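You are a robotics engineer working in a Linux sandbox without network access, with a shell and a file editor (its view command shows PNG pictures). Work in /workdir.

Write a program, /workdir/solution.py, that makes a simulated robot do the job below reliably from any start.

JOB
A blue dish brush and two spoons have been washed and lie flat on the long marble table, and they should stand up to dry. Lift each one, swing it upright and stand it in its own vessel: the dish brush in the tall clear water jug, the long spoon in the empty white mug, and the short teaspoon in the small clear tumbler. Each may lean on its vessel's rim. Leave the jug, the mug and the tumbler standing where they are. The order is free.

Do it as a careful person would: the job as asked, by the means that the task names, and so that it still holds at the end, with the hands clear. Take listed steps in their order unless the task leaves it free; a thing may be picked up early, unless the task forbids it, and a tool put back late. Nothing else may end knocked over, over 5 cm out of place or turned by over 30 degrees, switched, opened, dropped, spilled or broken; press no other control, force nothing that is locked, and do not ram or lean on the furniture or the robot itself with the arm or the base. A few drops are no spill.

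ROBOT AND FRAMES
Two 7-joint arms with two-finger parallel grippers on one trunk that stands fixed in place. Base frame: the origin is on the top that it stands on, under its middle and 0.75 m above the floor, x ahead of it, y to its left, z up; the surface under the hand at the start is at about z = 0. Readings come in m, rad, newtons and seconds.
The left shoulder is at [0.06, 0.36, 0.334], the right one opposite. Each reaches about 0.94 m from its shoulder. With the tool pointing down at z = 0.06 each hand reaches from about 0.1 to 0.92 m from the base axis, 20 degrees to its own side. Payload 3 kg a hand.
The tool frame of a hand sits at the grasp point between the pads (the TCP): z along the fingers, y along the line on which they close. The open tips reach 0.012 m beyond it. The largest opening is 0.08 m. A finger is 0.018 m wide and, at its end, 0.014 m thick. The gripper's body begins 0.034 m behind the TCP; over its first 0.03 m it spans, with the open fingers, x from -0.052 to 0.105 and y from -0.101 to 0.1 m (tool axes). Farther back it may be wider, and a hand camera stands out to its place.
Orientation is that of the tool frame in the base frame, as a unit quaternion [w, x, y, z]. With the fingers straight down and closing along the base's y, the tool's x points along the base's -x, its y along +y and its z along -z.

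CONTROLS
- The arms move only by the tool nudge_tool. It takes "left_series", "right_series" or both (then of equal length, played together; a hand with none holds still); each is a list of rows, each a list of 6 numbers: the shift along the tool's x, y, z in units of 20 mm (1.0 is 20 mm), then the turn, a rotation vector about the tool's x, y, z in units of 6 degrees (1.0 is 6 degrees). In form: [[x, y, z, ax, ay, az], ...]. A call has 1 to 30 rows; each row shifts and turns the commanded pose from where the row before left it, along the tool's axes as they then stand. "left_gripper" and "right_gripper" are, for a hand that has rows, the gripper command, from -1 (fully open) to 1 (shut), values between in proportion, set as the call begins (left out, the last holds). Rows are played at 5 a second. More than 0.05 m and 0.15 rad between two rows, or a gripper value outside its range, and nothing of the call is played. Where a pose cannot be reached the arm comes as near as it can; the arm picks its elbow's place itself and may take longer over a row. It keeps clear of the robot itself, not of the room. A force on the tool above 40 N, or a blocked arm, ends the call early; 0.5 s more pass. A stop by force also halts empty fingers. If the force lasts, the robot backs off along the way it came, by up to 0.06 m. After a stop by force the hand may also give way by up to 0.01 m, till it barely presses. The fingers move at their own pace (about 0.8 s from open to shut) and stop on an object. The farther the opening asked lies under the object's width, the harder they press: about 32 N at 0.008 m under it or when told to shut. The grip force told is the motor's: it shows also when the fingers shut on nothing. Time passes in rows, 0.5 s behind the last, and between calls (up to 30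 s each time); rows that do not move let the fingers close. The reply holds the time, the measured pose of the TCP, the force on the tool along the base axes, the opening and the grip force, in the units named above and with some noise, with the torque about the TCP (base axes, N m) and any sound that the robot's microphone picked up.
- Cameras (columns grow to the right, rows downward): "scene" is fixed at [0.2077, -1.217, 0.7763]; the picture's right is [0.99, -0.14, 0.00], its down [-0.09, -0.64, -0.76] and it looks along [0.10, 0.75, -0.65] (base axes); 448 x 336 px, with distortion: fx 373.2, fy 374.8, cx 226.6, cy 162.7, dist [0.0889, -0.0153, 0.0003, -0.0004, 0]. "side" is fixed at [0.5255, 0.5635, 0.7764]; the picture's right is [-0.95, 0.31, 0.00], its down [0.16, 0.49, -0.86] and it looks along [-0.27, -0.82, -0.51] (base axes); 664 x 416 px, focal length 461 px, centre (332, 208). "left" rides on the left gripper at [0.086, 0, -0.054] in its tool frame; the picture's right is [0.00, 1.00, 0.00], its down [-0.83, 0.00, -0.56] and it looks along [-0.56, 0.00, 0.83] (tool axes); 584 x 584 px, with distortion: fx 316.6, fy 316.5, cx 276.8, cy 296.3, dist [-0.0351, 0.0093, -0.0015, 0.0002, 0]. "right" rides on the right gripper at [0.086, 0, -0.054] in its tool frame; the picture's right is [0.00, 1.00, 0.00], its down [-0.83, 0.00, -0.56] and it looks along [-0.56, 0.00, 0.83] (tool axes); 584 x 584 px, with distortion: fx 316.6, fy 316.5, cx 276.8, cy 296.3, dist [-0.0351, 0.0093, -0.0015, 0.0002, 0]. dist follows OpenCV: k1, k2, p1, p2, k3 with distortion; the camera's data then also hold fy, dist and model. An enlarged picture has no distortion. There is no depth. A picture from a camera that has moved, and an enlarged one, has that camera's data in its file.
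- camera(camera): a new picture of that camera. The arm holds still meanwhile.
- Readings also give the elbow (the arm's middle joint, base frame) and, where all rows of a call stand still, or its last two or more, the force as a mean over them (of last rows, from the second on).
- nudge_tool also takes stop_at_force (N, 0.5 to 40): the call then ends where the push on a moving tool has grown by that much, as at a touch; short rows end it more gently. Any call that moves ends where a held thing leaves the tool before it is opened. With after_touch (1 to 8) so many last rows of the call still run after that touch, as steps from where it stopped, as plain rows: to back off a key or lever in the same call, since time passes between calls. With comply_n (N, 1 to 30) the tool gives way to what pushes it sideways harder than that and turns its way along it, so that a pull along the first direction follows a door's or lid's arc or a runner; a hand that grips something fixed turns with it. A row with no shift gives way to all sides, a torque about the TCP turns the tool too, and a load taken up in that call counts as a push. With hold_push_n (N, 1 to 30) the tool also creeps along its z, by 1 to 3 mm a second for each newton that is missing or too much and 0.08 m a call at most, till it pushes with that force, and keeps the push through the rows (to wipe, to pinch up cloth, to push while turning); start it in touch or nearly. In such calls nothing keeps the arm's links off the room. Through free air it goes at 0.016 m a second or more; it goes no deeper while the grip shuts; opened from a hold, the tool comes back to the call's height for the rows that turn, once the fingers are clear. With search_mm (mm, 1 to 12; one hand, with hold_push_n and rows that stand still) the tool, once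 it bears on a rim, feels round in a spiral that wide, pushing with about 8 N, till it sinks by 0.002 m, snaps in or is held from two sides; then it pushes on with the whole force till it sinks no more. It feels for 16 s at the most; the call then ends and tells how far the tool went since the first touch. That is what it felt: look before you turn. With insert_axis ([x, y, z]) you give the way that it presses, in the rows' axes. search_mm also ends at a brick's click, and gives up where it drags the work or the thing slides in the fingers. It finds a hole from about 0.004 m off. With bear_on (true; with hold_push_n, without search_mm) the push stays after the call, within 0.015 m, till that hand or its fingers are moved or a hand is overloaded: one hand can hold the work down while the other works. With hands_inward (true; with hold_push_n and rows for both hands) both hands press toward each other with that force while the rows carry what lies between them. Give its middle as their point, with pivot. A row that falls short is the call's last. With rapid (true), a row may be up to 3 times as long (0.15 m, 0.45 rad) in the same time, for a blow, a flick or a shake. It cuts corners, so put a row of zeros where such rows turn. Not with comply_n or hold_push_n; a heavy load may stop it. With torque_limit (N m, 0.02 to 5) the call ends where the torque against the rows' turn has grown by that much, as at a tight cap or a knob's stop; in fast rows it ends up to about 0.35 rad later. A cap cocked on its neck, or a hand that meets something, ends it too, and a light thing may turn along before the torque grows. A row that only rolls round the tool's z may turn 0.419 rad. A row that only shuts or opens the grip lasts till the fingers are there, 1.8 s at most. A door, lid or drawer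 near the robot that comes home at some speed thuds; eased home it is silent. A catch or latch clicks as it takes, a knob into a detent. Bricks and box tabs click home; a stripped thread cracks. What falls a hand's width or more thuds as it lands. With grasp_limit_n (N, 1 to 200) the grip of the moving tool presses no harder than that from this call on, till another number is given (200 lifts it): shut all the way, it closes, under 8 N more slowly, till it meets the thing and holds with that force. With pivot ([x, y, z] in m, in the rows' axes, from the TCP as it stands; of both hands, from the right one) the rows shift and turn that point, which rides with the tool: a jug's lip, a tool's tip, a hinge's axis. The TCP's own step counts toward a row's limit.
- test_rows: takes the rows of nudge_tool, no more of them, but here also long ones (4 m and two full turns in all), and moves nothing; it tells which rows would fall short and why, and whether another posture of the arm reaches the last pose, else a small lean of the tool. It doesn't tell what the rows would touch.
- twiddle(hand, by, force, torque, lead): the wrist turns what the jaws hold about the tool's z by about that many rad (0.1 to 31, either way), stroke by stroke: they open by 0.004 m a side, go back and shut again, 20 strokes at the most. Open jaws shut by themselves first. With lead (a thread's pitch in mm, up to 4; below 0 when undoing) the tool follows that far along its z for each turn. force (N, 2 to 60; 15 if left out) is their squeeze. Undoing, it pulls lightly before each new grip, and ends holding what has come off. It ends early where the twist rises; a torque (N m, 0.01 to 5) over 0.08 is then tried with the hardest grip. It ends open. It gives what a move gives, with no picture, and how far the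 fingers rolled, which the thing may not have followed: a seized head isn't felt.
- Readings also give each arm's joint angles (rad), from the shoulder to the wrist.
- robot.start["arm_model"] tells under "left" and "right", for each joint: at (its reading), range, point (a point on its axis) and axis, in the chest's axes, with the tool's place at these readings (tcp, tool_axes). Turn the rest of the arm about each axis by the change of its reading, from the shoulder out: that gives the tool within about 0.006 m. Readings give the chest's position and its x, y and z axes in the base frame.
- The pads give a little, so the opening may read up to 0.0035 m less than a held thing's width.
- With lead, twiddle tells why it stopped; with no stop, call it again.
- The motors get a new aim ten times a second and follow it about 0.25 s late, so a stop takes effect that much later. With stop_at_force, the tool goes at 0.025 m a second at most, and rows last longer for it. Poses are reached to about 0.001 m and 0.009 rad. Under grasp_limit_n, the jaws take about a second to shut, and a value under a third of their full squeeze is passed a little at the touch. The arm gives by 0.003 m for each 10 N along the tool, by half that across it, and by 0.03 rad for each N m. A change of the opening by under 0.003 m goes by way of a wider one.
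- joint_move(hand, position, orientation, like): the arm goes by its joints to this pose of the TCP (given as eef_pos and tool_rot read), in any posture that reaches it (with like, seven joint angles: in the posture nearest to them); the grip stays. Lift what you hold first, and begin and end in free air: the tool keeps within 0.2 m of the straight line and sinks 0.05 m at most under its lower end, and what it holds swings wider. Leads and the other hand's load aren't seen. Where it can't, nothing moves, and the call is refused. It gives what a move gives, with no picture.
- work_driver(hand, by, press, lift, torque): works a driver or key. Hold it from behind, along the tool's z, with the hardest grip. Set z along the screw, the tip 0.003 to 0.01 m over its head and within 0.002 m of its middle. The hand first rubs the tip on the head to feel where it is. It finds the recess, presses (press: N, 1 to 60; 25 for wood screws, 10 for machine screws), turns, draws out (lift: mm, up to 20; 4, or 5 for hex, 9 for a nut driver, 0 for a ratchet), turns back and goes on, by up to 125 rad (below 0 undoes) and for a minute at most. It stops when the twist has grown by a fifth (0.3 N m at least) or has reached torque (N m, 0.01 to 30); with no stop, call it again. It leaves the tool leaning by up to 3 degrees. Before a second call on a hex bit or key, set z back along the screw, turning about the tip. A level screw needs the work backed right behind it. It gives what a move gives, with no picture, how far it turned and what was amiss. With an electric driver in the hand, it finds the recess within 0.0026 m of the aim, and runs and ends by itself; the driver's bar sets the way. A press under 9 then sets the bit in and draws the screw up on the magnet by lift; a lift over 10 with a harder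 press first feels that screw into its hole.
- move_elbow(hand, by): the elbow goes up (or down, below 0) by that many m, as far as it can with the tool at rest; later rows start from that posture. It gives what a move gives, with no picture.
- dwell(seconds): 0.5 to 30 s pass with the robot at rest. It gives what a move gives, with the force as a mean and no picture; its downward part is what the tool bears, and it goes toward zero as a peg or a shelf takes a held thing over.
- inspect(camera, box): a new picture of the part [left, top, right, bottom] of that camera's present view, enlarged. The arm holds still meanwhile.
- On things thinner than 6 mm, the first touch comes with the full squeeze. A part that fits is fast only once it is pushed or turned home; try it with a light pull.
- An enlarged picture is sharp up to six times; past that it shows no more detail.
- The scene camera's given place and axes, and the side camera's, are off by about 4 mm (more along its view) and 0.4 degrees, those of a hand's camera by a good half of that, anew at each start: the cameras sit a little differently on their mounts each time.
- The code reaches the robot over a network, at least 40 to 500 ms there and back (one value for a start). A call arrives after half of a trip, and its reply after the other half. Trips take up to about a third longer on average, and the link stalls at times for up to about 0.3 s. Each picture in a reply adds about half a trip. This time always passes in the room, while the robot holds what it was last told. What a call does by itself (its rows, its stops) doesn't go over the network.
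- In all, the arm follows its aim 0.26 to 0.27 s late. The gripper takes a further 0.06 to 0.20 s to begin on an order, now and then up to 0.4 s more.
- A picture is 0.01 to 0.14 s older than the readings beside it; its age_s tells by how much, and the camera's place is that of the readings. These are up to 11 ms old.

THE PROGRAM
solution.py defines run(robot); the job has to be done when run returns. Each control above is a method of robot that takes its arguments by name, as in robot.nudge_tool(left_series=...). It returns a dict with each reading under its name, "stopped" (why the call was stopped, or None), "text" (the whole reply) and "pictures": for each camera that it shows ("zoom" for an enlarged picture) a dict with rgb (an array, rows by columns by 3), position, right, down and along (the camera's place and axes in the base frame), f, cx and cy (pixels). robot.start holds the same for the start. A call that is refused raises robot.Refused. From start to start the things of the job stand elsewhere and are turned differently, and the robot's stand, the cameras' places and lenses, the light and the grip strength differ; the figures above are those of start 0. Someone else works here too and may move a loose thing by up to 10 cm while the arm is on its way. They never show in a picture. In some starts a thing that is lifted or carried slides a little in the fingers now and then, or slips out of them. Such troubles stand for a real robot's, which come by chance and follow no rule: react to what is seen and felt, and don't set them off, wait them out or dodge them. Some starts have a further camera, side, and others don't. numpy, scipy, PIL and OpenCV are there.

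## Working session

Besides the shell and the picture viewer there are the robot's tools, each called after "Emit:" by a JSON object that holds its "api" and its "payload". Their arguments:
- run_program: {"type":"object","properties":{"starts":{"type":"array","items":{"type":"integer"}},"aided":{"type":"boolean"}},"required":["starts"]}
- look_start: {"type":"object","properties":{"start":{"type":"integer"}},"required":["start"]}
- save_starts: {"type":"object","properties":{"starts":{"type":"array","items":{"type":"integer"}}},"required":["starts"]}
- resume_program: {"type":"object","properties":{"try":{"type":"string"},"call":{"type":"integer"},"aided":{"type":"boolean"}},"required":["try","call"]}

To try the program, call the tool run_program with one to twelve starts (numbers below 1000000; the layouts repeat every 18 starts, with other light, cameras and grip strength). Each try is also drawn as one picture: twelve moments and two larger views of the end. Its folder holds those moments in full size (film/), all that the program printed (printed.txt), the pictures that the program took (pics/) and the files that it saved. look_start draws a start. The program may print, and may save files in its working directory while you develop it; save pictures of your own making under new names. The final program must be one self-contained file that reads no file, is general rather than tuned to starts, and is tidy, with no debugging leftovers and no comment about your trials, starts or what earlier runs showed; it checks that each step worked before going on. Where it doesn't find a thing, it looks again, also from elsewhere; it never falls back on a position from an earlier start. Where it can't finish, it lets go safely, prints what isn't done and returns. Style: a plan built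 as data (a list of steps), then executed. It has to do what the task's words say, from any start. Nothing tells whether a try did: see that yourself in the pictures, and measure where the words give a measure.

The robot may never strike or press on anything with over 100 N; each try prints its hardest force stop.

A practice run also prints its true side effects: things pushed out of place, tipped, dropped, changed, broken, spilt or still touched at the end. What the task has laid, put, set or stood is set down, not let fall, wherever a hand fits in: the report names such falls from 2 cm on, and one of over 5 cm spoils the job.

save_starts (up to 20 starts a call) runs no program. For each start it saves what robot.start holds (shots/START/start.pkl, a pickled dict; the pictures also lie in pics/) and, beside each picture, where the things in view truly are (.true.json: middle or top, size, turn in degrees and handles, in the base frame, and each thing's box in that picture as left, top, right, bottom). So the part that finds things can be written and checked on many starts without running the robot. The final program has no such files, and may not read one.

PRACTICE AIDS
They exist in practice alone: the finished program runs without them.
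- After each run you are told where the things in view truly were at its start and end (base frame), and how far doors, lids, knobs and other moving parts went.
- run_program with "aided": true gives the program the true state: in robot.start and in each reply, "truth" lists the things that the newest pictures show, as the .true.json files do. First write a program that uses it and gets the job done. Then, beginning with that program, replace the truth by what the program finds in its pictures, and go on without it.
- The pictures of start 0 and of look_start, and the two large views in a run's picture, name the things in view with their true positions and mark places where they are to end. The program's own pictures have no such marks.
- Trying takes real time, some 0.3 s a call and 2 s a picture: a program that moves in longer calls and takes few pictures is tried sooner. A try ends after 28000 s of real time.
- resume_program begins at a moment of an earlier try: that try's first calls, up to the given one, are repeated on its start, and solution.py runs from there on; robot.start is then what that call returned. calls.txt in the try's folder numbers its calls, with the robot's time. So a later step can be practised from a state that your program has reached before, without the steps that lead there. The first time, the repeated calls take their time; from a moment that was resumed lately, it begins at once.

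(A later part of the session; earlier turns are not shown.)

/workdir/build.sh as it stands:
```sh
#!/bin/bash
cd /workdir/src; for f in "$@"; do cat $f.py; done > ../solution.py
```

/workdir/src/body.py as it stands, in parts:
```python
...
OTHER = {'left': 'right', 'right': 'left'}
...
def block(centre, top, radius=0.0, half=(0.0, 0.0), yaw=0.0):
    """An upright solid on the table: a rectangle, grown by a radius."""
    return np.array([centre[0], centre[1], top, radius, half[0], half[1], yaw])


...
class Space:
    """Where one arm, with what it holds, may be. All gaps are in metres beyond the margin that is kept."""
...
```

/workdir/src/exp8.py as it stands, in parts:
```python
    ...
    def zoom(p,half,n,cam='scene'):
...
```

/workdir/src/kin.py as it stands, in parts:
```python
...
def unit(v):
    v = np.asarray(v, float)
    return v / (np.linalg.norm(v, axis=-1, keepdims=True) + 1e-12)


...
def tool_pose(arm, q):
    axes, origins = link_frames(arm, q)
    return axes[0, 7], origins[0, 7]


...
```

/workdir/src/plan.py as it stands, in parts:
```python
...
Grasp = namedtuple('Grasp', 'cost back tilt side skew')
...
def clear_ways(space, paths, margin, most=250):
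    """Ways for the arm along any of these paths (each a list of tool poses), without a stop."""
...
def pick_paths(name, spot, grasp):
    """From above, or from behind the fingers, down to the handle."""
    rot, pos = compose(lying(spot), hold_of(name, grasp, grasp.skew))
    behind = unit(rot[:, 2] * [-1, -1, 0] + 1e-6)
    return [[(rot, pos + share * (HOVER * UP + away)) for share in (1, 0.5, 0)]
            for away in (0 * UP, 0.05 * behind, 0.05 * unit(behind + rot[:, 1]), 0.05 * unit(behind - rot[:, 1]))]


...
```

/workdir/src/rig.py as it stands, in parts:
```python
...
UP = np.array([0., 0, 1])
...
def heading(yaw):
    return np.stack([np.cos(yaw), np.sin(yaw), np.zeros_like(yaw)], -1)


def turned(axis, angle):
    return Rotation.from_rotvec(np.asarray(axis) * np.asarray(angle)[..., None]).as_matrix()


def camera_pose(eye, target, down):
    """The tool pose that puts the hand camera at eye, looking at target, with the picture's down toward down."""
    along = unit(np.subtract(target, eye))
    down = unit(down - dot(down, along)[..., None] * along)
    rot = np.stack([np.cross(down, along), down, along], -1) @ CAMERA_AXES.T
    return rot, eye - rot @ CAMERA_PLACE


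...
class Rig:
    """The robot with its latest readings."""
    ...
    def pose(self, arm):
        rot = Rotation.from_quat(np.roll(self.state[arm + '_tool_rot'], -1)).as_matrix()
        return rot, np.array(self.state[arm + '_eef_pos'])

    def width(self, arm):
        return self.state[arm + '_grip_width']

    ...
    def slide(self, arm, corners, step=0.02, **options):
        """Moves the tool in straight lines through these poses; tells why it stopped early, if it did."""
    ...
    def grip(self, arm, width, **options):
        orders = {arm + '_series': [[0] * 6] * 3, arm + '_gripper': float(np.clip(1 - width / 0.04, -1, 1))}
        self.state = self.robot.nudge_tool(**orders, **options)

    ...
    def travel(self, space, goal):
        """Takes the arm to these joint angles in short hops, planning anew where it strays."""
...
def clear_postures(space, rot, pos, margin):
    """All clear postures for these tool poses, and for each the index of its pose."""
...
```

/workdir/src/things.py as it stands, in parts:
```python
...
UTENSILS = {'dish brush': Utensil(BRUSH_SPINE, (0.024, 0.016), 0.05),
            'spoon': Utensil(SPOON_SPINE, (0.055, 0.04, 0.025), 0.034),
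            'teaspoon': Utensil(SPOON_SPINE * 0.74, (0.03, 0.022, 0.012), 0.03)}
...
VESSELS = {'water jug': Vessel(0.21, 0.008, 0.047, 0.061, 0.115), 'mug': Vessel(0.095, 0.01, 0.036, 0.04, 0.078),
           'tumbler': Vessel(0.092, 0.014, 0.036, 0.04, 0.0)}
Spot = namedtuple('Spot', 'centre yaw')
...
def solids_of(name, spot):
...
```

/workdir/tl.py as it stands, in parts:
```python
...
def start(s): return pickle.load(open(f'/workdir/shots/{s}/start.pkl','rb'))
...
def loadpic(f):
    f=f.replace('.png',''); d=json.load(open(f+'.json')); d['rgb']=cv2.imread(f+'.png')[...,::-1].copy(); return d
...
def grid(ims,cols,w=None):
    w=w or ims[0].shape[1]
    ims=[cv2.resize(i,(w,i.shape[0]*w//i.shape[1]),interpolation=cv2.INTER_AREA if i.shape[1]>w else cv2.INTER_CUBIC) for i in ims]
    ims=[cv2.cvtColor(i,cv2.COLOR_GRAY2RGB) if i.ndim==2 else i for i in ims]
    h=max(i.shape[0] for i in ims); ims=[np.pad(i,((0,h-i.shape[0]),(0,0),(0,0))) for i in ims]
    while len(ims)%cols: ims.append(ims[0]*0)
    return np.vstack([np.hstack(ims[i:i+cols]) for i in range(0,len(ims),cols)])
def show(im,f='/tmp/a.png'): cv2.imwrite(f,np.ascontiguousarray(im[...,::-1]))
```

Emit:
{"api": "run_program", "payload": {"starts": [16], "aided": true}}

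```text
start 16: the program crashed; ended at 75 s after 53 calls; force stops 0; side effects: brush on the floor; picture: runs/011_start16/film.png
truly, at the start (base frame, m): dish brush middle [0.144, -0.763, 0.02], turned -82.0 degrees; water jug middle [0.369, -0.808, 0.105], turned -168.0 degrees; spoon middle [0.079, -0.18, 0.009], turned 178.0 degrees; mug middle [0.559, -0.716, 0.048], turned -126.0 degrees; teaspoon middle [0.208, -0.373, 0.007], turned 143.0 degrees; tumbler middle [0.301, -0.557, 0.046], turned -145.0 degrees; bamboo lid middle [0.585, -0.13, 0.085], turned -88.0 degrees; bamboo lid middle [0.41, -0.2, 0.085], turned -93.0 degrees; tissue middle [0.407, -0.2, 0.068]; tissue box middle [0.585, -0.13, 0.041], turned -88.0 degrees; tissue box middle [0.41, -0.2, 0.041], turned -93.0 degrees; tissue refill pack middle [0.57, 0.12, 0.025]
truly, at the end (base frame, m): dish brush middle [0.534, -0.977, -0.73], turned 63.0 degrees; water jug middle [0.369, -0.808, 0.105], turned -168.0 degrees; spoon middle [0.079, -0.18, 0.009], turned 178.0 degrees; mug middle [0.559, -0.716, 0.048], turned -126.0 degrees; teaspoon middle [0.208, -0.373, 0.007], turned 143.0 degrees; tumbler middle [0.301, -0.557, 0.046], turned -145.0 degrees; bamboo lid middle [0.41, -0.2, 0.085], turned -93.0 degrees; tissue middle [0.407, -0.2, 0.068]; tissue box middle [0.41, -0.2, 0.041], turned -93.0 degrees; bamboo lid middle [0.585, -0.13, 0.085], turned -88.0 degrees; tissue box middle [0.585, -0.13, 0.041], turned -88.0 degrees
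, 0.039], 'yaw': -16.0, 'tilt': 146, 'foot_top_z': [0.092, 0.267], 'handles': [[0.442, -0.816, 0.222]]} in hand [-0.0116 -0.0043  0.1231] [-0.0063 -0.001   0.0584]
dz [0.0002 0.0008 0.0268]
None
lean 57.5 [ 0.4048 -0.8309  0.2601] w 0.0179 F [0.5, 0.8, -1.1] 33.0 None [ 0.672 -0.724 -1.705  2.372 -0.351  0.25  -0.6  ]
     truth {'centre': [0.494, -0.85, 0.176], 'size': [0.25, 0.05, 0.039], 'yaw': -12.0, 'tilt': 142, 'foot_top_z': [0.083, 0.269], 'handles': [[0.447, -0.839, 0.221]]} in hand [-0.0122 -0.0034  0.1234] [-0.006  -0.0006  0.0578]
open 60.0 [ 0.4048 -0.8307  0.2601] w 0.0497 F [-0.6, 0.0, -0.2] 0.1 None [ 0.672 -0.724 -1.705  2.372 -0.351  0.25  -0.6  ]
None
back 62.1 [ 0.3646 -0.8252  0.3011] w 0.0497 F [0.0, 0.8, 0.3] 0.0 None [ 0.424 -0.752 -1.501  2.423 -0.346  0.372 -0.616]
     truth {'centre': [0.534, -0.977, -0.73], 'size': [0.25, 0.05, 0.039], 'yaw': 63.0, 'tilt': 4, 'foot_top_z': [-0.752, -0.709], 'handles': [[0.505, -1.036, -0.737]]} in hand [ 0.5219 -0.2064  0.8944] [ 0.5314 -0.2714  0.8865]
spoon Grasp(cost=0.0, back=0.055, tilt=np.float64(0.7853981633974483), side=1, skew=np.float64(0.0)) 3.3158058336777323
Traceback (most recent call last):
  File "solution.py", line 393, in hop
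    self.state = self.robot.joint_move(hand=arm, position=pos.tolist(), orientation=orientation.tolist(), like=q.tolist())
                 ~~~~~~~~~~~~~~~~~~~~~^^^^^^^^^^^^^^^^^^^^^^^^^^^^^^^^^^^^^^^^^^^^^^^^^^^^^^^^^^^^^^^^^^^^^^^^^^^^^^^^^^^^
Refused: it found no way there; nothing moved

During handling of the above exception, another exception occurred:

Traceback (most recent call last):
  File "solution.py", line 611, in run
    rig.grip(arm,UTENSILS[n].opening); rig.travel(S,p.first); say('hover'); zoom(W[n].centre,0.16,n)
                                       ~~~~~~~~~~^^^^^^^^^^^
  File "solution.py", line 409, in travel
    self.hop(arm, q)
    ~~~~~~~~^^^^^^^^
  File "solution.py", line 395, in hop
    raise Setback(f'the {arm} arm found no way: {refusal}')
<run_path>.Setback: the right arm found no way: it found no way there; nothing moved
```

```bash
cd /workdir; cut -c1-260 runs/011_start16/printed.txt | head -32; ls runs/011_start16/pics; python3 -c "
from tl import *
fs=sorted(glob.glob('runs/011_start16/pics/*.png'))
fs=[f for f in fs if not os.path.basename(f).startswith('000')]
show(grid([loadpic(f)['rgb'] for f in fs],6,300))"
```

```text
dish brush Grasp(cost=2.142857142857143, back=0.024, tilt=np.float64(0.7853981633974483), side=1, skew=np.float64(-0.5235987755982988)) 5.044558027973829
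hover 16.7 [ 0.131  -0.6618  0.0751] w 0.0501 F [0.6, -0.3, 0.1] 0.0 None [ 0.41   0.635 -1.3    2.812 -2.545  0.215  0.621]
     truth {'centre': [0.144, -0.763, 0.02], 'size': [0.25, 0.05, 0.039], 'yaw': -82.0, 'tilt': 0, 'foot_top_z': [0.0, 0.039], 'handles': [[0.134, -0.699, 0.013]]} in hand [ 0.024  -0.0499  0.1019] [-0.0203 -0.0167  0.0675]
True [ 0.1309 -0.662   0.0148] [ 0.1207  0.7352 -0.9298  2.7331 -2.5323  0.3445  0.7517]
None
above 19.1 [ 0.1304 -0.6618  0.0264] w 0.0501 F [0.6, -0.3, 0.2] 0.1 None [ 0.143  0.682 -0.984  2.759 -2.503  0.344  0.674]
stopped in row 8 (right hand): the force on the tool changed by as much as was asked; the commanded pose now lies on the row's line, as far along as the tool got
touch 21.4 [ 0.131  -0.6617  0.0148] w 0.0501 F [0.0, 0.8, 0.8] 0.0 stopped in row 8 (right hand): the force on the tool changed by as much as was asked; the commanded pose now lies on the row's line, as far along as the tool got [ 0.101  0.714 -0.925  2.74  -
off 22.5 [ 0.131  -0.6619  0.0159] w 0.0501 F [0.1, 0.1, 1.1] 0.0 None [ 0.105  0.71  -0.93   2.742 -2.51   0.358  0.707]
shut 24.2 [ 0.1306 -0.6616  0.017 ] w 0.0235 F [-0.3, 0.3, 0.0] 34.8 None [ 0.108  0.709 -0.934  2.744 -2.508  0.356  0.705]
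     truth {'centre': [0.085, -0.762, 0.02], 'size': [0.25, 0.05, 0.039], 'yaw': -116.0, 'tilt': 7, 'foot_top_z': [-0.003, 0.043], 'handles': [[0.112, -0.703, 0.013]]} in hand [0.0798 0.0044 0.076 ] [0.0291 0.0016 0.035 ]
lifted 27.2 [ 0.1313 -0.6619  0.0746] w 0.0231 F [-0.1, 0.5, -0.6] 34.2 None [ 0.396  0.611 -1.306  2.817 -2.52   0.225  0.572]
     truth {'centre': [0.089, -0.763, 0.048], 'size': [0.25, 0.05, 0.039], 'yaw': -113.0, 'tilt': 17, 'foot_top_z': [-0.008, 0.104], 'handles': [[0.114, -0.704, 0.06]]} in hand [0.059  0.0013 0.0961] [0.022  0.0002 0.0424]
over 42.6 [ 0.3976 -0.8033  0.4612] w 0.0179 F [0.3, 0.6, -2.4] 33.0 None [ 0.267 -0.747 -1.115  2.297 -0.36   0.555 -0.452]
     truth {'centre': [0.487, -0.833, 0.38], 'size': [0.25, 0.05, 0.039], 'yaw': -17.0, 'tilt': 144, 'foot_top_z': [0.29, 0.47], 'handles': [[0.44, -0.817, 0.424]]} in hand [-0.0089 -0.0054  0.1239] [-0.0051 -0.0022  0.0578]
True [ 0.3979 -0.804   0.2341]
stopped in row 13 (right hand): the force on the tool changed by as much as was asked; the commanded pose now lies on the row's line, as far along as the tool got
floor 53.7 [ 0.3981 -0.8032  0.2589] w 0.0179 F [-0.2, -0.2, -0.9] 33.6 stopped in row 13 (right hand): the force on the tool changed by as much as was asked; the commanded pose now lies on the row's line, as far along as the tool got [ 0.604 -0.667 -1.67   2.
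     truth {'centre': [0.489, -0.832, 0.18], 'size': [0.25, 0.05, 0.039], 'yaw': -16.0, 'tilt': 146, 'foot_top_z': [0.092, 0.267], 'handles': [[0.442, -0.816, 0.222]]} in hand [-0.0116 -0.0043  0.1231] [-0.0063 -0.001   0.0584]
dz [0.0002 0.0008 0.0268]
None
lean 57.5 [ 0.4048 -0.8309  0.2601] w 0.0179 F [0.5, 0.8, -1.1] 33.0 None [ 0.672 -0.724 -1.705  2.372 -0.351  0.25  -0.6  ]
     truth {'centre': [0.494, -0.85, 0.176], 'size': [0.25, 0.05, 0.039], 'yaw': -12.0, 'tilt': 142, 'foot_top_z': [0.083, 0.269], 'handles': [[0.447, -0.839, 0.221]]} in hand [-0.0122 -0.0034  0.1234] [-0.006  -0.0006  0.0578]
open 60.0 [ 0.4048 -0.8307  0.2601] w 0.0497 F [-0.6, 0.0, -0.2] 0.1 None [ 0.672 -0.724 -1.705  2.372 -0.351  0.25  -0.6  ]
None
back 62.1 [ 0.3646 -0.8252  0.3011] w 0.0497 F [0.0, 0.8, 0.3] 0.0 None [ 0.424 -0.752 -1.501  2.423 -0.346  0.372 -0.616]
     truth {'centre': [0.534, -0.977, -0.73], 'size': [0.25, 0.05, 0.039], 'yaw': 63.0, 'tilt': 4, 'foot_top_z': [-0.752, -0.709], 'handles': [[0.505, -1.036, -0.737]]} in hand [ 0.5219 -0.2064  0.8944] [ 0.5314 -0.2714  0.8865]
spoon Grasp(cost=0.0, back=0.055, tilt=np.float64(0.7853981633974483), side=1, skew=np.float64(0.0)) 3.3158058336777323
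Traceback (most recent call last):
  File "solution.py", line 393, in hop
    self.state = self.robot.joint_move(hand=arm, position=pos.tolist(), orientation=orientation.tolist(), like=q.tolist())
                 ~~~~~~~~~~~~~~~~~~~~~^^^^^^^^^^^^^^^^^^^^^^^^^^^^^^^^^^^^^^^^^^^^^^^^^^^^^^^^^^^^^^^^^^^^^^^^^^^^^^^^^^^^
000_left.json
000_left.png
000_right.json
000_right.png
000_scene.json
000_scene.png
000_side.json
000_side.png
012_zoom.json
012_zoom.png
013_right.json
013_right.png
021_zoom.json
021_zoom.png
022_right.json
022_right.png
024_zoom.json
024_zoom.png
025_right.json
025_right.png
038_zoom.json
038_zoom.png
039_right.json
039_right.png
044_zoom.json
044_zoom.png
045_right.json
045_right.png
049_zoom.json
049_zoom.png
050_right.json
050_right.png
053_zoom.json
053_zoom.png
054_right.json
054_right.png
```

View /tmp/a.png

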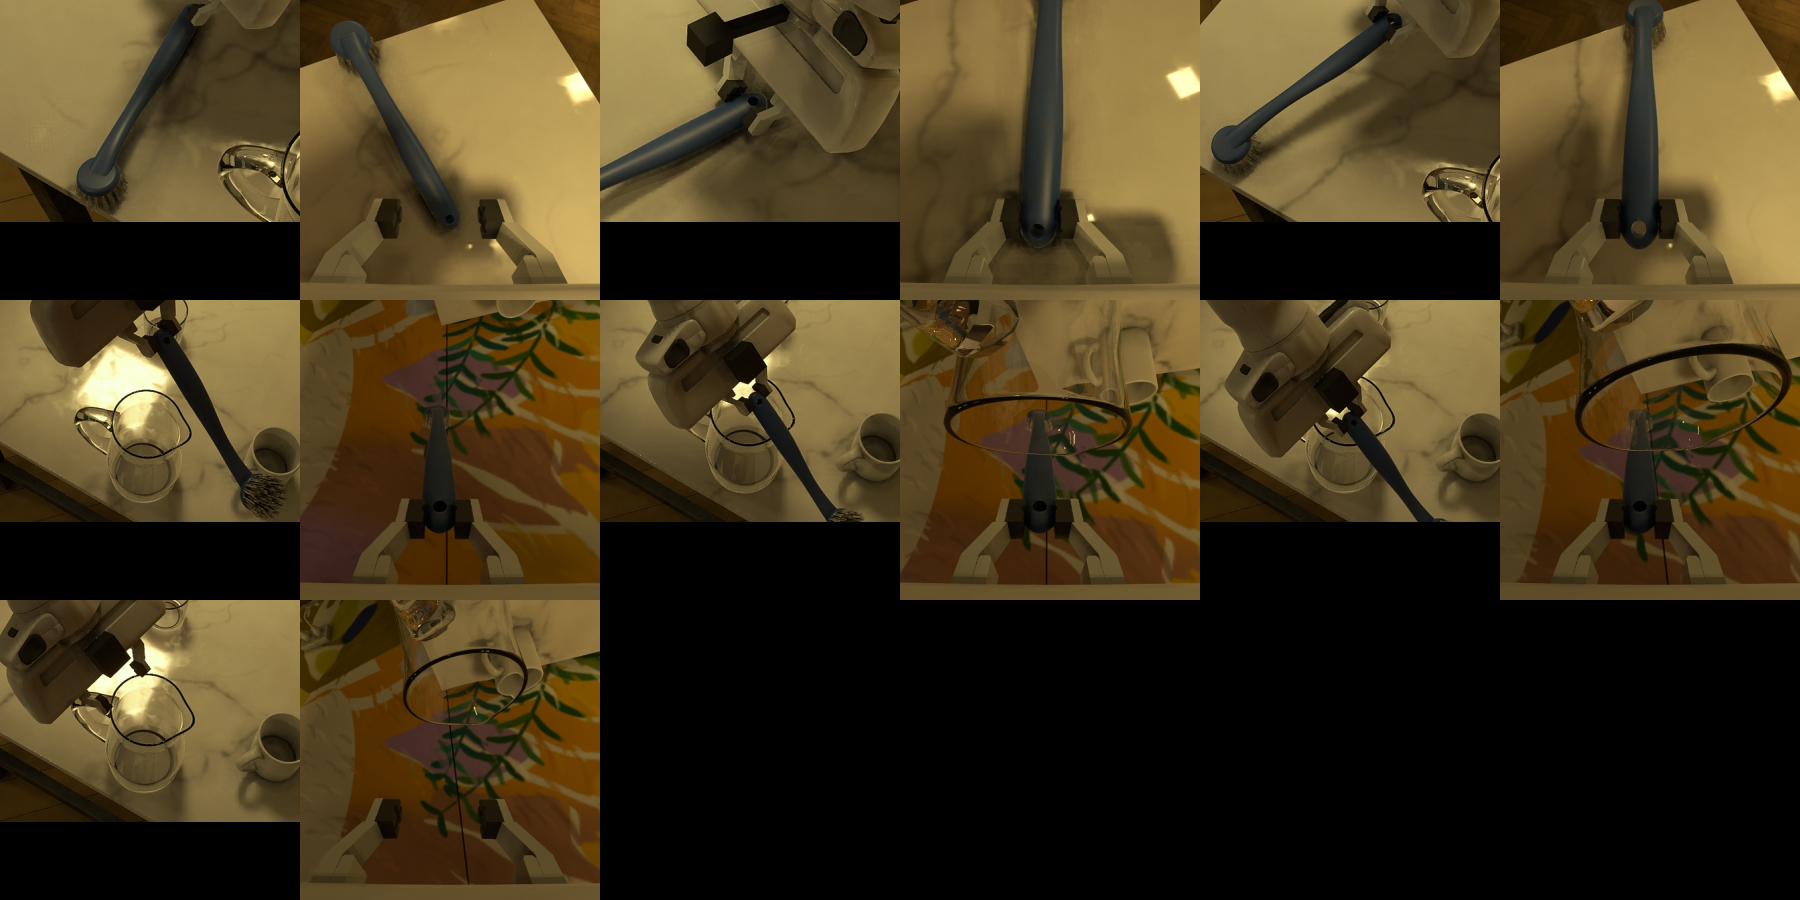

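```bash
cd /workdir; cat > src/exp9.py <<'EOF'
def run(robot):
    rig=Rig(robot)
    b=(np.array([-0.6,-1.3,0]),np.array([0.67,0.66,0.95]))
    def sp(a): return Space(a,rig.q(a),rig.q(OTHER[a]),b,[block((0.5,-0.5),0.25,0.4)],0.08)
    robot.inspect(camera='right',box=[70,360,200,490])
    R=turned([0,1,0],np.pi); p=np.array([0.35,0.0,0.5])
    q,i=clear_postures(sp('left'),R[None],p[None],0.02); rig.travel(sp('left'),q[np.argmin(np.linalg.norm(q-rig.q('left'),axis=1))])
    t=p+[0,0.04,0]
    for d in ([0.3,-1,-0.45],[0,-1,-0.9],[1,-0.15,-0.1]):
        E=[];D=[]
        for dist in (0.2,0.25,0.3):
          for a in np.radians(np.arange(0,360,30)):
            E.append(t+unit(d)*dist); D.append(np.cos(a)*UP+np.sin(a)*unit(np.cross(d,UP)))
        R,x=camera_pose(np.array(E),t,np.array(D)); q,i=clear_postures(sp('right'),R,x,0.02)
        if not len(q): print('none'); continue
        k=np.argmin(np.linalg.norm(q-rig.q('right'),axis=1)+i//12*2); rig.travel(sp('right'),q[k])
        w=0.028/np.linalg.norm(E[i[k]]-t)*316; robot.inspect(camera='right',box=[277-w,296-w,277+w,296+w])
EOF
./build.sh kin cam body rig things plan exp9
```

```text
(no output)
```

Emit:
{"api": "run_program", "payload": {"starts": [0], "aided": true}}

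```text
start 0: the program crashed; ended at 2 s after 2 calls; force stops 0; side effects: none; picture: runs/012_start0/film.png
truly, at the start (base frame, m): dish brush middle [0.211, -0.695, 0.02], turned -42.0 degrees; water jug middle [0.461, -0.672, 0.105], turned 49.0 degrees; spoon middle [0.222, -0.05, 0.009], turned 9.0 degrees; mug middle [0.61, -0.465, 0.048], turned 72.0 degrees; teaspoon middle [0.167, -0.152, 0.007], turned 26.0 degrees; tumbler middle [0.413, -0.396, 0.046], turned -134.0 degrees; bamboo lid middle [0.41, -0.1, 0.085], turned -93.0 degrees; tissue middle [0.407, -0.1, 0.068]; bamboo lid middle [0.585, -0.03, 0.085], turned -88.0 degrees; tissue box middle [0.41, -0.1, 0.041], turned -93.0 degrees
truly, at the end (base frame, m): dish brush middle [0.211, -0.695, 0.02], turned -42.0 degrees; water jug middle [0.461, -0.672, 0.105], turned 49.0 degrees; spoon middle [0.222, -0.05, 0.009], turned 9.0 degrees; mug middle [0.61, -0.465, 0.048], turned 72.0 degrees; teaspoon middle [0.167, -0.152, 0.007], turned 26.0 degrees; tumbler middle [0.413, -0.396, 0.046], turned -134.0 degrees; bamboo lid middle [0.41, -0.1, 0.085], turned -93.0 degrees; tissue middle [0.407, -0.1, 0.068]
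Traceback (most recent call last):
  File "solution.py", line 595, in run
    k=np.argmin(np.linalg.norm(q-rig.q('right'),axis=1)+i//12*2); rig.travel(sp('right'),q[k])
                                                                  ~~~~~~~~~~^^^^^^^^^^^^^^^^^^
  File "solution.py", line 406, in travel
    raise Setback(f'no clear way for the {arm} arm')
<run_path>.Setback: no clear way for the right arm
```

```bash
cd /workdir; python3 -c "
from tl import *
fs=sorted(glob.glob('runs/012_start0/pics/*zoom.png'))
def br(i): return (255*np.clip(i/255.*1.3,0,1)**0.55).astype(np.uint8)
show(grid([br(loadpic(f)['rgb']) for f in fs],4,400))"
```

```text
(no output)
```

View /tmp/a.png

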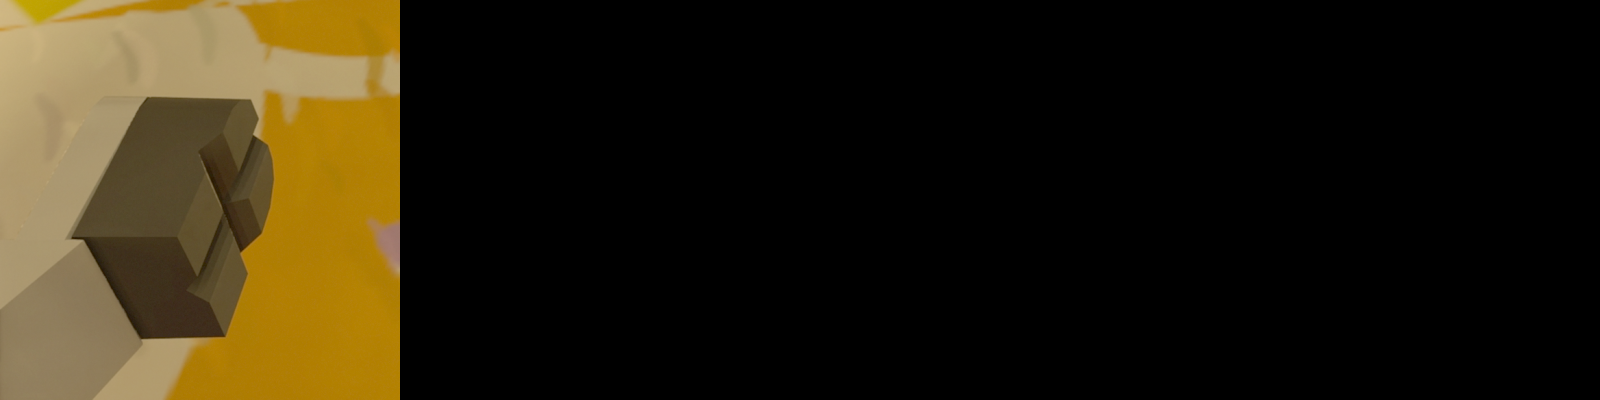

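```bash
cd /workdir; tail -8 runs/011_start16/calls.txt | cut -c1-420
```

```text
45 62.8 s camera
46 64.8 s nudge_tool
47 67.9 s joint_move
48 69.2 s joint_move
49 70.6 s joint_move
50 72.1 s joint_move
51 73.5 s joint_move
52 75.1 s joint_move
```

```bash
cd /workdir; cat > src/expb.py <<'EOF'
np.set_printoptions(precision=4,suppress=True,linewidth=200)
PAIRS={'dish brush':'water jug','spoon':'mug','teaspoon':'tumbler'}
class Lab:
    def __init__(s,robot):
        s.robot=robot; s.rig=Rig(robot); s.W={}; s.arm='right'; s.see(robot.start['truth'])
        s.b=(np.array([-0.6,-1.3,0]),np.array([0.67,0.66,0.95]))
        s.sol=[block(t['centre'],0.095,0,(0.113,0.063),np.radians(t['yaw'])) for t in robot.start['truth'] if t['name'].startswith('bamboo')]
        hop=s.rig.hop
        def hop2(arm,q):
            try: hop(arm,q)
            except Setback as e:
                print('HOP FAILED',e,s.rig.q(arm),q,s.rig.pose(arm)[1],tool_pose(arm,q)[1]); print(s.rig.slide(arm,[tool_pose(arm,q)]))
        s.rig.hop=hop2
    def see(s,truth):
        for t in truth:
            n=t['name']
            if n in UTENSILS or n in VESSELS:
                a=np.radians(t['yaw']); s.W[n]=Spot(np.array(t['centre'])*[1,1,0]-heading(a)*{'water jug':0.025,'mug':0.017}.get(n,0),a)
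    def sp(s,a=None,skip=None,w=0.08,load=None):
        a=a or s.arm; return Space(a,s.rig.q(a),s.rig.q(OTHER[a]),s.b,s.sol+[x for k in s.W if k!=skip for x in solids_of(k,s.W[k])],w,load)
    def say(s,msg,n=None,update=False):
        rig,arm=s.rig,s.arm; txt=''
        if n:
            r=s.robot.camera(camera=arm)
            if update: s.see(r['truth'])
            for t in r['truth']:
                if t['name']==n:
                    R,p=rig.pose(arm); c=R.T@(t['centre']-p); h=R.T@(t['handles'][0]-p)
                    txt='centre %s yaw %s tilt %s z %s | in hand c %s h %s'%(t['centre'],t['yaw'],t['tilt'],t['foot_top_z'],c,h)
        print(msg,rig.pose(arm)[1],'w',rig.width(arm),'F',rig.state[arm+'_force'],rig.state[arm+'_finger_force'],(rig.state['stopped'] or '')[:30],txt)
    def pick(s,n,g,off=0.001,**opt):
        rig,arm=s.rig,s.arm; S=s.sp(None,n,UTENSILS[n].opening)
        P=clear_ways(S,pick_paths(n,s.W[n],g),0.006,60)
        print('==',n,np.round([g.back,np.degrees(g.tilt),g.side,np.degrees(g.skew)],3),opt,len(P))
        if not P: return None
        p=min(P,key=lambda p:p.cost+0.3*np.linalg.norm(p.first-rig.q(arm)))
        rig.grip(arm,UTENSILS[n].opening); rig.travel(S,p.first)
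        R,x=p.poses[-1]; rig.slide(arm,[p.poses[1],(R,x+0.008*UP)]); rig.slide(arm,[(R,x-0.006*UP)],0.002,stop_at_force=3); print('touch',rig.pose(arm)[1]-x)
        rig.slide(arm,[(R,rig.pose(arm)[1]+off*UP)]); rig.grip(arm,0,**opt); s.say('shut',n)
        return p
EOF
cat > src/exp10.py <<'EOF'
def run(robot):
    L=Lab(robot); rig=L.rig; arm='right'
    rig.travel(L.sp('left'),np.array([0,-0.5,0,2.0,0,1.6,0]))
    for n,back,tilt,side in (('spoon',0.055,45,1),('spoon',0.03,45,1),('spoon',0.055,22,1),('spoon',0.025,0,1),('teaspoon',0.03,35,1),('teaspoon',0.015,35,1),('teaspoon',0.02,0,1)):
        p=L.pick(n,Grasp(0,back,np.radians(tilt),side,0))
        if not p: continue
        R,x=rig.aim[arm]
        rig.slide(arm,[(R,x+0.06*UP)],0.01); L.say('up',n)
        rig.slide(arm,[(R,x+0.1*UP),(R,x+0.05*UP),(R,x+0.1*UP),(R,x+0.05*UP)],0.045); robot.dwell(seconds=10); L.say('shaken',n)
        rig.slide(arm,[(R,x+0.001*UP)],0.01); rig.grip(arm,UTENSILS[n].opening); rig.slide(arm,p.poses[1::-1]); L.say('left',n,True)
EOF
./build.sh kin cam body rig things plan expb exp10
```

```text
(no output)
```

Emit:
{"api": "run_program", "payload": {"starts": [16], "aided": true}}

```text
start 16: the program ran to its end; ended at 228 s after 119 calls; force stops 0; side effects: none; picture: runs/013_start16/film.png
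truly, at the start (base frame, m): dish brush middle [0.144, -0.763, 0.02], turned -82.0 degrees; water jug middle [0.369, -0.808, 0.105], turned -168.0 degrees; spoon middle [0.079, -0.18, 0.009], turned 178.0 degrees; mug middle [0.559, -0.716, 0.048], turned -126.0 degrees; teaspoon middle [0.208, -0.373, 0.007], turned 143.0 degrees; tumbler middle [0.301, -0.557, 0.046], turned -145.0 degrees; bamboo lid middle [0.585, -0.13, 0.085], turned -88.0 degrees; bamboo lid middle [0.41, -0.2, 0.085], turned -93.0 degrees; tissue middle [0.407, -0.2, 0.068]; tissue box middle [0.585, -0.13, 0.041], turned -88.0 degrees; tissue box middle [0.41, -0.2, 0.041], turned -93.0 degrees; tissue refill pack middle [0.57, 0.12, 0.025]
truly, at the end (base frame, m): dish brush middle [0.144, -0.763, 0.02], turned -82.0 degrees; water jug middle [0.369, -0.808, 0.105], turned -168.0 degrees; spoon middle [0.036, -0.184, 0.009], turned -176.0 degrees; mug middle [0.559, -0.716, 0.048], turned -126.0 degrees; teaspoon middle [0.21, -0.372, 0.007], turned 143.0 degrees; tumbler middle [0.301, -0.557, 0.046], turned -145.0 degrees; tissue middle [0.407, -0.2, 0.068]; bamboo lid middle [0.41, -0.2, 0.085], turned -93.0 degrees; tissue box middle [0.41, -0.2, 0.041], turned -93.0 degrees; bamboo lid middle [0.585, -0.13, 0.085], turned -88.0 degrees; tissue box middle [0.585, -0.13, 0.041], turned -88.0 degrees
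 0.0109 F [-1.6, 0.3, 0.1] 35.5  centre [0.051, -0.118, 0.009] yaw 160.0 tilt 14 z [-0.005, 0.023] | in hand c [ 0.0685 -0.0009  0.0041] h [ 0.0429 -0.0016  0.0042]
up [ 0.1165 -0.1395  0.0743] w 0.0109 F [0.6, 0.3, 0.3] 35.2  centre [0.051, -0.118, 0.069] yaw 160.0 tilt 14 z [0.055, 0.084] | in hand c [ 0.069  -0.0008  0.005 ] h [ 0.0427 -0.0003  0.0051]
shaken [ 0.1158 -0.1393  0.0712] w 0.0 F [-1.2, 0.3, -0.7] 27.1 stopped in row 5 (right hand): centre [0.036, -0.184, 0.009] yaw -175.0 tilt 0 z [0.0, 0.018] | in hand c [ 0.0599 -0.0679  0.0636] h [ 0.0363 -0.0564  0.0642]
left [ 0.1169 -0.1388  0.0728] w 0.0341 F [0.2, -1.2, 0.2] 0.1  centre [0.036, -0.184, 0.009] yaw -176.0 tilt 0 z [0.0, 0.018] | in hand c [ 0.0623 -0.0689  0.0635] h [ 0.0384 -0.0586  0.0646]
== teaspoon [ 0.03 35.    1.    0.  ] {} 63
touch [-0.0002 -0.0001  0.0002]
shut [ 0.2394 -0.3975  0.0174] w 0.0075 F [0.3, -0.1, -0.7] 35.3  centre [0.208, -0.373, 0.007] yaw 142.0 tilt 3 z [-0.001, 0.015] | in hand c [0.0266 0.0008 0.0314] h [0.0109 0.0002 0.0203]
up [ 0.2392 -0.3967  0.076 ] w 0.0075 F [0.5, 0.6, -0.1] 34.9  centre [0.208, -0.373, 0.052] yaw 142.0 tilt 20 z [0.02, 0.083] | in hand c [0.0183 0.0003 0.0421] h [0.0065 0.0004 0.0266]
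shaken [ 0.2401 -0.396   0.0668] w 0.0075 F [1.0, 0.6, -0.2] 35.1  centre [0.211, -0.373, 0.038] yaw 142.0 tilt 28 z [-0.001, 0.077] | in hand c [0.014  0.001  0.0448] h [0.0045 0.0006 0.0273]
left [ 0.2405 -0.3976  0.0752] w 0.0299 F [-0.3, 0.5, 0.3] 0.1  centre [0.208, -0.372, 0.007] yaw 143.0 tilt 0 z [0.0, 0.014] | in hand c [-0.005   0.001   0.0796] h [-0.0208  0.0003  0.0686]
== teaspoon [ 0.015 35.     1.     0.   ] {} 45
touch [0.0002 0.0003 0.0002]
shut [ 0.2515 -0.4046  0.0164] w 0.0077 F [-0.5, -0.3, -0.3] 34.8  centre [0.208, -0.372, 0.007] yaw 143.0 tilt 0 z [0.0, 0.014] | in hand c [ 0.0393 -0.0003  0.0387] h [ 0.0235 -0.0008  0.0278]
up [ 0.2516 -0.4044  0.0766] w 0.0082 F [-0.3, -0.2, -0.6] 34.8  centre [0.209, -0.372, 0.05] yaw 143.0 tilt 19 z [0.02, 0.079] | in hand c [0.0289 0.     0.0523] h [0.017  0.0003 0.0368]
shaken [ 0.2505 -0.4058  0.0671] w 0.0078 F [-0.6, -0.2, -0.2] 34.7  centre [0.21, -0.374, 0.034] yaw 142.0 tilt 26 z [-0.003, 0.071] | in hand c [0.0234 0.0007 0.0566] h [0.0133 0.0005 0.0398]
left [ 0.3016 -0.3989  0.0755] w 0.0297 F [0.4, 1.1, 0.6] 0.1  centre [0.21, -0.372, 0.007] yaw 143.0 tilt 5 z [-0.001, 0.015] | in hand c [ 0.0345 -0.0341  0.107 ] h [ 0.0187 -0.0346  0.0961]
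== teaspoon [0.02 0.   1.   0.  ] {} 0
```

```bash
cd /workdir; cut -c1-230 runs/013_start16/printed.txt
```

```text
== spoon [ 0.055 45.     1.     0.   ] {} 31
touch [-0.0006  0.0009  0.0004]
shut [ 0.1216 -0.1808  0.016 ] w 0.0001 F [-0.2, 0.1, -0.1] 25.2  centre [0.051, -0.104, 0.009] yaw 168.0 tilt 17 z [-0.006, 0.024] | in hand c [0.0471 0.0744 0.0563] h [0.0293 0.0703 0.0385]
up [ 0.1213 -0.1806  0.0753] w 0.0001 F [0.3, 0.4, 0.2] 25.8  centre [0.051, -0.104, 0.009] yaw 168.0 tilt 17 z [-0.006, 0.024] | in hand c [0.005  0.0747 0.098 ] h [-0.0128  0.0705  0.0802]
shaken [ 0.1226 -0.181   0.0661] w 0.0001 F [0.3, 0.2, 0.1] 25.3  centre [0.051, -0.104, 0.009] yaw 168.0 tilt 17 z [-0.006, 0.024] | in hand c [0.0117 0.0746 0.0928] h [-0.006   0.0704  0.075 ]
left [ 0.1573 -0.149   0.0754] w 0.0341 F [-0.4, 0.6, -0.5] 0.0  centre [0.051, -0.104, 0.009] yaw 168.0 tilt 17 z [-0.006, 0.024] | in hand c [0.0293 0.0415 0.1231] h [0.0115 0.0374 0.1053]
== spoon [ 0.03 45.    1.    0.  ] {} 48
touch [0.0002 0.0001 0.0002]
shut [ 0.1153 -0.1182  0.0159] w 0.0102 F [0.7, -1.1, 0.8] 34.7  centre [0.051, -0.103, 0.009] yaw 168.0 tilt 16 z [-0.006, 0.024] | in hand c [0.0418 0.0014 0.0516] h [0.0229 0.001  0.0328]
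up [ 0.1157 -0.1165  0.075 ] w 0.0012 F [0.0, -0.1, 0.7] 35.0  centre [0.052, -0.107, 0.042] yaw 177.0 tilt 93 z [0.0, 0.084] | in hand c [ 0.0221 -0.004   0.0688] h [0.0082 0.0005 0.0464]
shaken [ 0.1163 -0.1169  0.0658] w 0.0012 F [-0.3, 0.2, 0.0] 35.0  centre [0.053, -0.107, 0.034] yaw 177.0 tilt 93 z [-0.006, 0.074] | in hand c [ 0.0226 -0.0032  0.0678] h [0.0087 0.0009 0.0468]
left [ 0.1585 -0.0909  0.0698] w 0.0338 F [0.7, 0.3, 0.4] 0.1  centre [0.049, -0.129, 0.009] yaw -177.0 tilt 14 z [-0.005, 0.023] | in hand c [ 0.028  -0.0601  0.1129] h [ 0.01   -0.0537  0.0952]
== spoon [ 0.055 22.     1.     0.   ] {} 8
touch [ 0.0004 -0.0004  0.0002]
shut [ 0.0843 -0.1267  0.016 ] w 0.0087 F [-0.5, 1.0, -0.7] 34.8  centre [0.049, -0.127, 0.009] yaw 180.0 tilt 17 z [-0.005, 0.024] | in hand c [0.0302 0.0016 0.0196] h [0.0051 0.0002 0.0096]
up [ 0.0853 -0.1269  0.0758] w 0.0019 F [-0.4, -0.1, -1.1] 35.3  centre [0.05, -0.125, 0.07] yaw 173.0 tilt 87 z [0.043, 0.097] | in hand c [0.0305 0.0038 0.0184] h [0.0057 0.0004 0.0107]
shaken [ 0.0857 -0.1268  0.0641] w 0.0019 F [-0.3, 0.4, -0.3] 35.3  centre [0.05, -0.125, 0.056] yaw 173.0 tilt 88 z [0.036, 0.076] | in hand c [0.03   0.0038 0.0207] h [0.0051 0.0003 0.0107]
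left [ 0.0853 -0.1274  0.0728] w 0.0341 F [1.3, 0.0, -0.5] 0.1  centre [0.051, -0.117, 0.009] yaw 161.0 tilt 14 z [-0.005, 0.023] | in hand c [0.0077 0.0125 0.0717] h [-0.0151  0.0031  0.0627]
== spoon [0.025 0.    1.    0.   ] {} 13
touch [-0.0007  0.0002  0.0003]
shut [ 0.1161 -0.1393  0.0133] w 0.0109 F [-1.6, 0.3, 0.1] 35.5  centre [0.051, -0.118, 0.009] yaw 160.0 tilt 14 z [-0.005, 0.023] | in hand c [ 0.0685 -0.0009  0.0041] h [ 0.0429 -0.0016  0.0042]
up [ 0.1165 -0.1395  0.0743] w 0.0109 F [0.6, 0.3, 0.3] 35.2  centre [0.051, -0.118, 0.069] yaw 160.0 tilt 14 z [0.055, 0.084] | in hand c [ 0.069  -0.0008  0.005 ] h [ 0.0427 -0.0003  0.0051]
shaken [ 0.1158 -0.1393  0.0712] w 0.0 F [-1.2, 0.3, -0.7] 27.1 stopped in row 5 (right hand): centre [0.036, -0.184, 0.009] yaw -175.0 tilt 0 z [0.0, 0.018] | in hand c [ 0.0599 -0.0679  0.0636] h [ 0.0363 -0.0564  0.0642]
left [ 0.1169 -0.1388  0.0728] w 0.0341 F [0.2, -1.2, 0.2] 0.1  centre [0.036, -0.184, 0.009] yaw -176.0 tilt 0 z [0.0, 0.018] | in hand c [ 0.0623 -0.0689  0.0635] h [ 0.0384 -0.0586  0.0646]
== teaspoon [ 0.03 35.    1.    0.  ] {} 63
touch [-0.0002 -0.0001  0.0002]
shut [ 0.2394 -0.3975  0.0174] w 0.0075 F [0.3, -0.1, -0.7] 35.3  centre [0.208, -0.373, 0.007] yaw 142.0 tilt 3 z [-0.001, 0.015] | in hand c [0.0266 0.0008 0.0314] h [0.0109 0.0002 0.0203]
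up [ 0.2392 -0.3967  0.076 ] w 0.0075 F [0.5, 0.6, -0.1] 34.9  centre [0.208, -0.373, 0.052] yaw 142.0 tilt 20 z [0.02, 0.083] | in hand c [0.0183 0.0003 0.0421] h [0.0065 0.0004 0.0266]
shaken [ 0.2401 -0.396   0.0668] w 0.0075 F [1.0, 0.6, -0.2] 35.1  centre [0.211, -0.373, 0.038] yaw 142.0 tilt 28 z [-0.001, 0.077] | in hand c [0.014  0.001  0.0448] h [0.0045 0.0006 0.0273]
left [ 0.2405 -0.3976  0.0752] w 0.0299 F [-0.3, 0.5, 0.3] 0.1  centre [0.208, -0.372, 0.007] yaw 143.0 tilt 0 z [0.0, 0.014] | in hand c [-0.005   0.001   0.0796] h [-0.0208  0.0003  0.0686]
== teaspoon [ 0.015 35.     1.     0.   ] {} 45
touch [0.0002 0.0003 0.0002]
shut [ 0.2515 -0.4046  0.0164] w 0.0077 F [-0.5, -0.3, -0.3] 34.8  centre [0.208, -0.372, 0.007] yaw 143.0 tilt 0 z [0.0, 0.014] | in hand c [ 0.0393 -0.0003  0.0387] h [ 0.0235 -0.0008  0.0278]
up [ 0.2516 -0.4044  0.0766] w 0.0082 F [-0.3, -0.2, -0.6] 34.8  centre [0.209, -0.372, 0.05] yaw 143.0 tilt 19 z [0.02, 0.079] | in hand c [0.0289 0.     0.0523] h [0.017  0.0003 0.0368]
shaken [ 0.2505 -0.4058  0.0671] w 0.0078 F [-0.6, -0.2, -0.2] 34.7  centre [0.21, -0.374, 0.034] yaw 142.0 tilt 26 z [-0.003, 0.071] | in hand c [0.0234 0.0007 0.0566] h [0.0133 0.0005 0.0398]
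left [ 0.3016 -0.3989  0.0755] w 0.0297 F [0.4, 1.1, 0.6] 0.1  centre [0.21, -0.372, 0.007] yaw 143.0 tilt 5 z [-0.001, 0.015] | in hand c [ 0.0345 -0.0341  0.107 ] h [ 0.0187 -0.0346  0.0961]
== teaspoon [0.02 0.   1.   0.  ] {} 0
```

```bash
cd /workdir; python3 - <<'EOF'
s=open('src/expb.py').read()
a=s.index("    def say("); b=s.index("    def pick(")
s=s[:a]+'''    def say(s,msg,n=None,pic=False):
        rig,arm=s.rig,s.arm; txt=''
        r=s.robot.camera(camera=arm) if pic else rig.state
        for t in r.get('truth',[]):
            if t['name']==n:
                R,p=rig.pose(arm); c=R.T@(t['centre']-p); h=R.T@(t['handles'][0]-p); d=c-h
                txt='c %s yaw %d tilt %d | hand h %s pitch %.0f'%(t['centre'],t['yaw'],t['tilt'],np.round(h*1000,1),np.degrees(np.arctan2(d[0],d[2])))
        if pic: s.see(r['truth'])
        print('%-7s'%msg,'w',rig.width(arm),(rig.state['stopped'] or '')[:70],txt)
'''+s[b:]
s=s.replace("rig.travel(S,p.first)\n","rig.travel(S,p.first); old=s.W[n]; s.say('hover',n,True)\n        if np.linalg.norm(old.centre-s.W[n].centre)>0.003: print('moved'); return s.pick(n,g,off,**opt)\n")
s=s.replace("; print('touch',rig.pose(arm)[1]-x)","")
open('src/expb.py','w').write(s)
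EOF
cat > src/exp10.py <<'EOF'
def run(robot):
    L=Lab(robot); rig=L.rig; arm='right'
    rig.travel(L.sp('left'),np.array([0,-0.5,0,2.0,0,1.6,0]))
    for n,back,tilt,side in (('spoon',0.065,22,1),('spoon',0.065,35,1),('spoon',0.05,12,1),('spoon',0.03,0,1),('teaspoon',0.045,22,1),('teaspoon',0.035,12,1),('teaspoon',0.018,45,1),('spoon',0.02,45,1)):
        p=L.pick(n,Grasp(0,back,np.radians(tilt),side,0),off=0.0005)
        if not p: continue
        R,x=rig.aim[arm]
        rig.slide(arm,[(R,x+0.06*UP)],0.01); L.say('up',n)
        rig.slide(arm,[(R,x+0.17*UP)],0.02); L.say('high',n)
        robot.dwell(seconds=10)
        rig.slide(arm,[(R,x+0.22*UP),(R,x+0.17*UP)]*2,0.03); L.say('shaken',n)
        if tilt==45:
            R2=turned(R[:,1],np.radians(45))@R
            if R2[2,2]>-0.9: R2=turned(R[:,1],np.radians(-45))@R
            rig.slide(arm,[(R2,x+0.22*UP)]); L.say('vert',n,True)
            rig.slide(arm,[(R,x+0.17*UP)]); L.say('back',n,True)
            rig.slide(arm,[(R,x+0.14*UP+0.08*unit(R[:,2]*[-1,-1,0]))]);
            if n=='spoon': return
        rig.slide(arm,[(R,x+0.001*UP)],0.01); rig.grip(arm,UTENSILS[n].opening); rig.slide(arm,p.poses[1::-1]); L.say('left',n,True)
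EOF
./build.sh kin cam body rig things plan expb exp10
```

```text
(no output)
```

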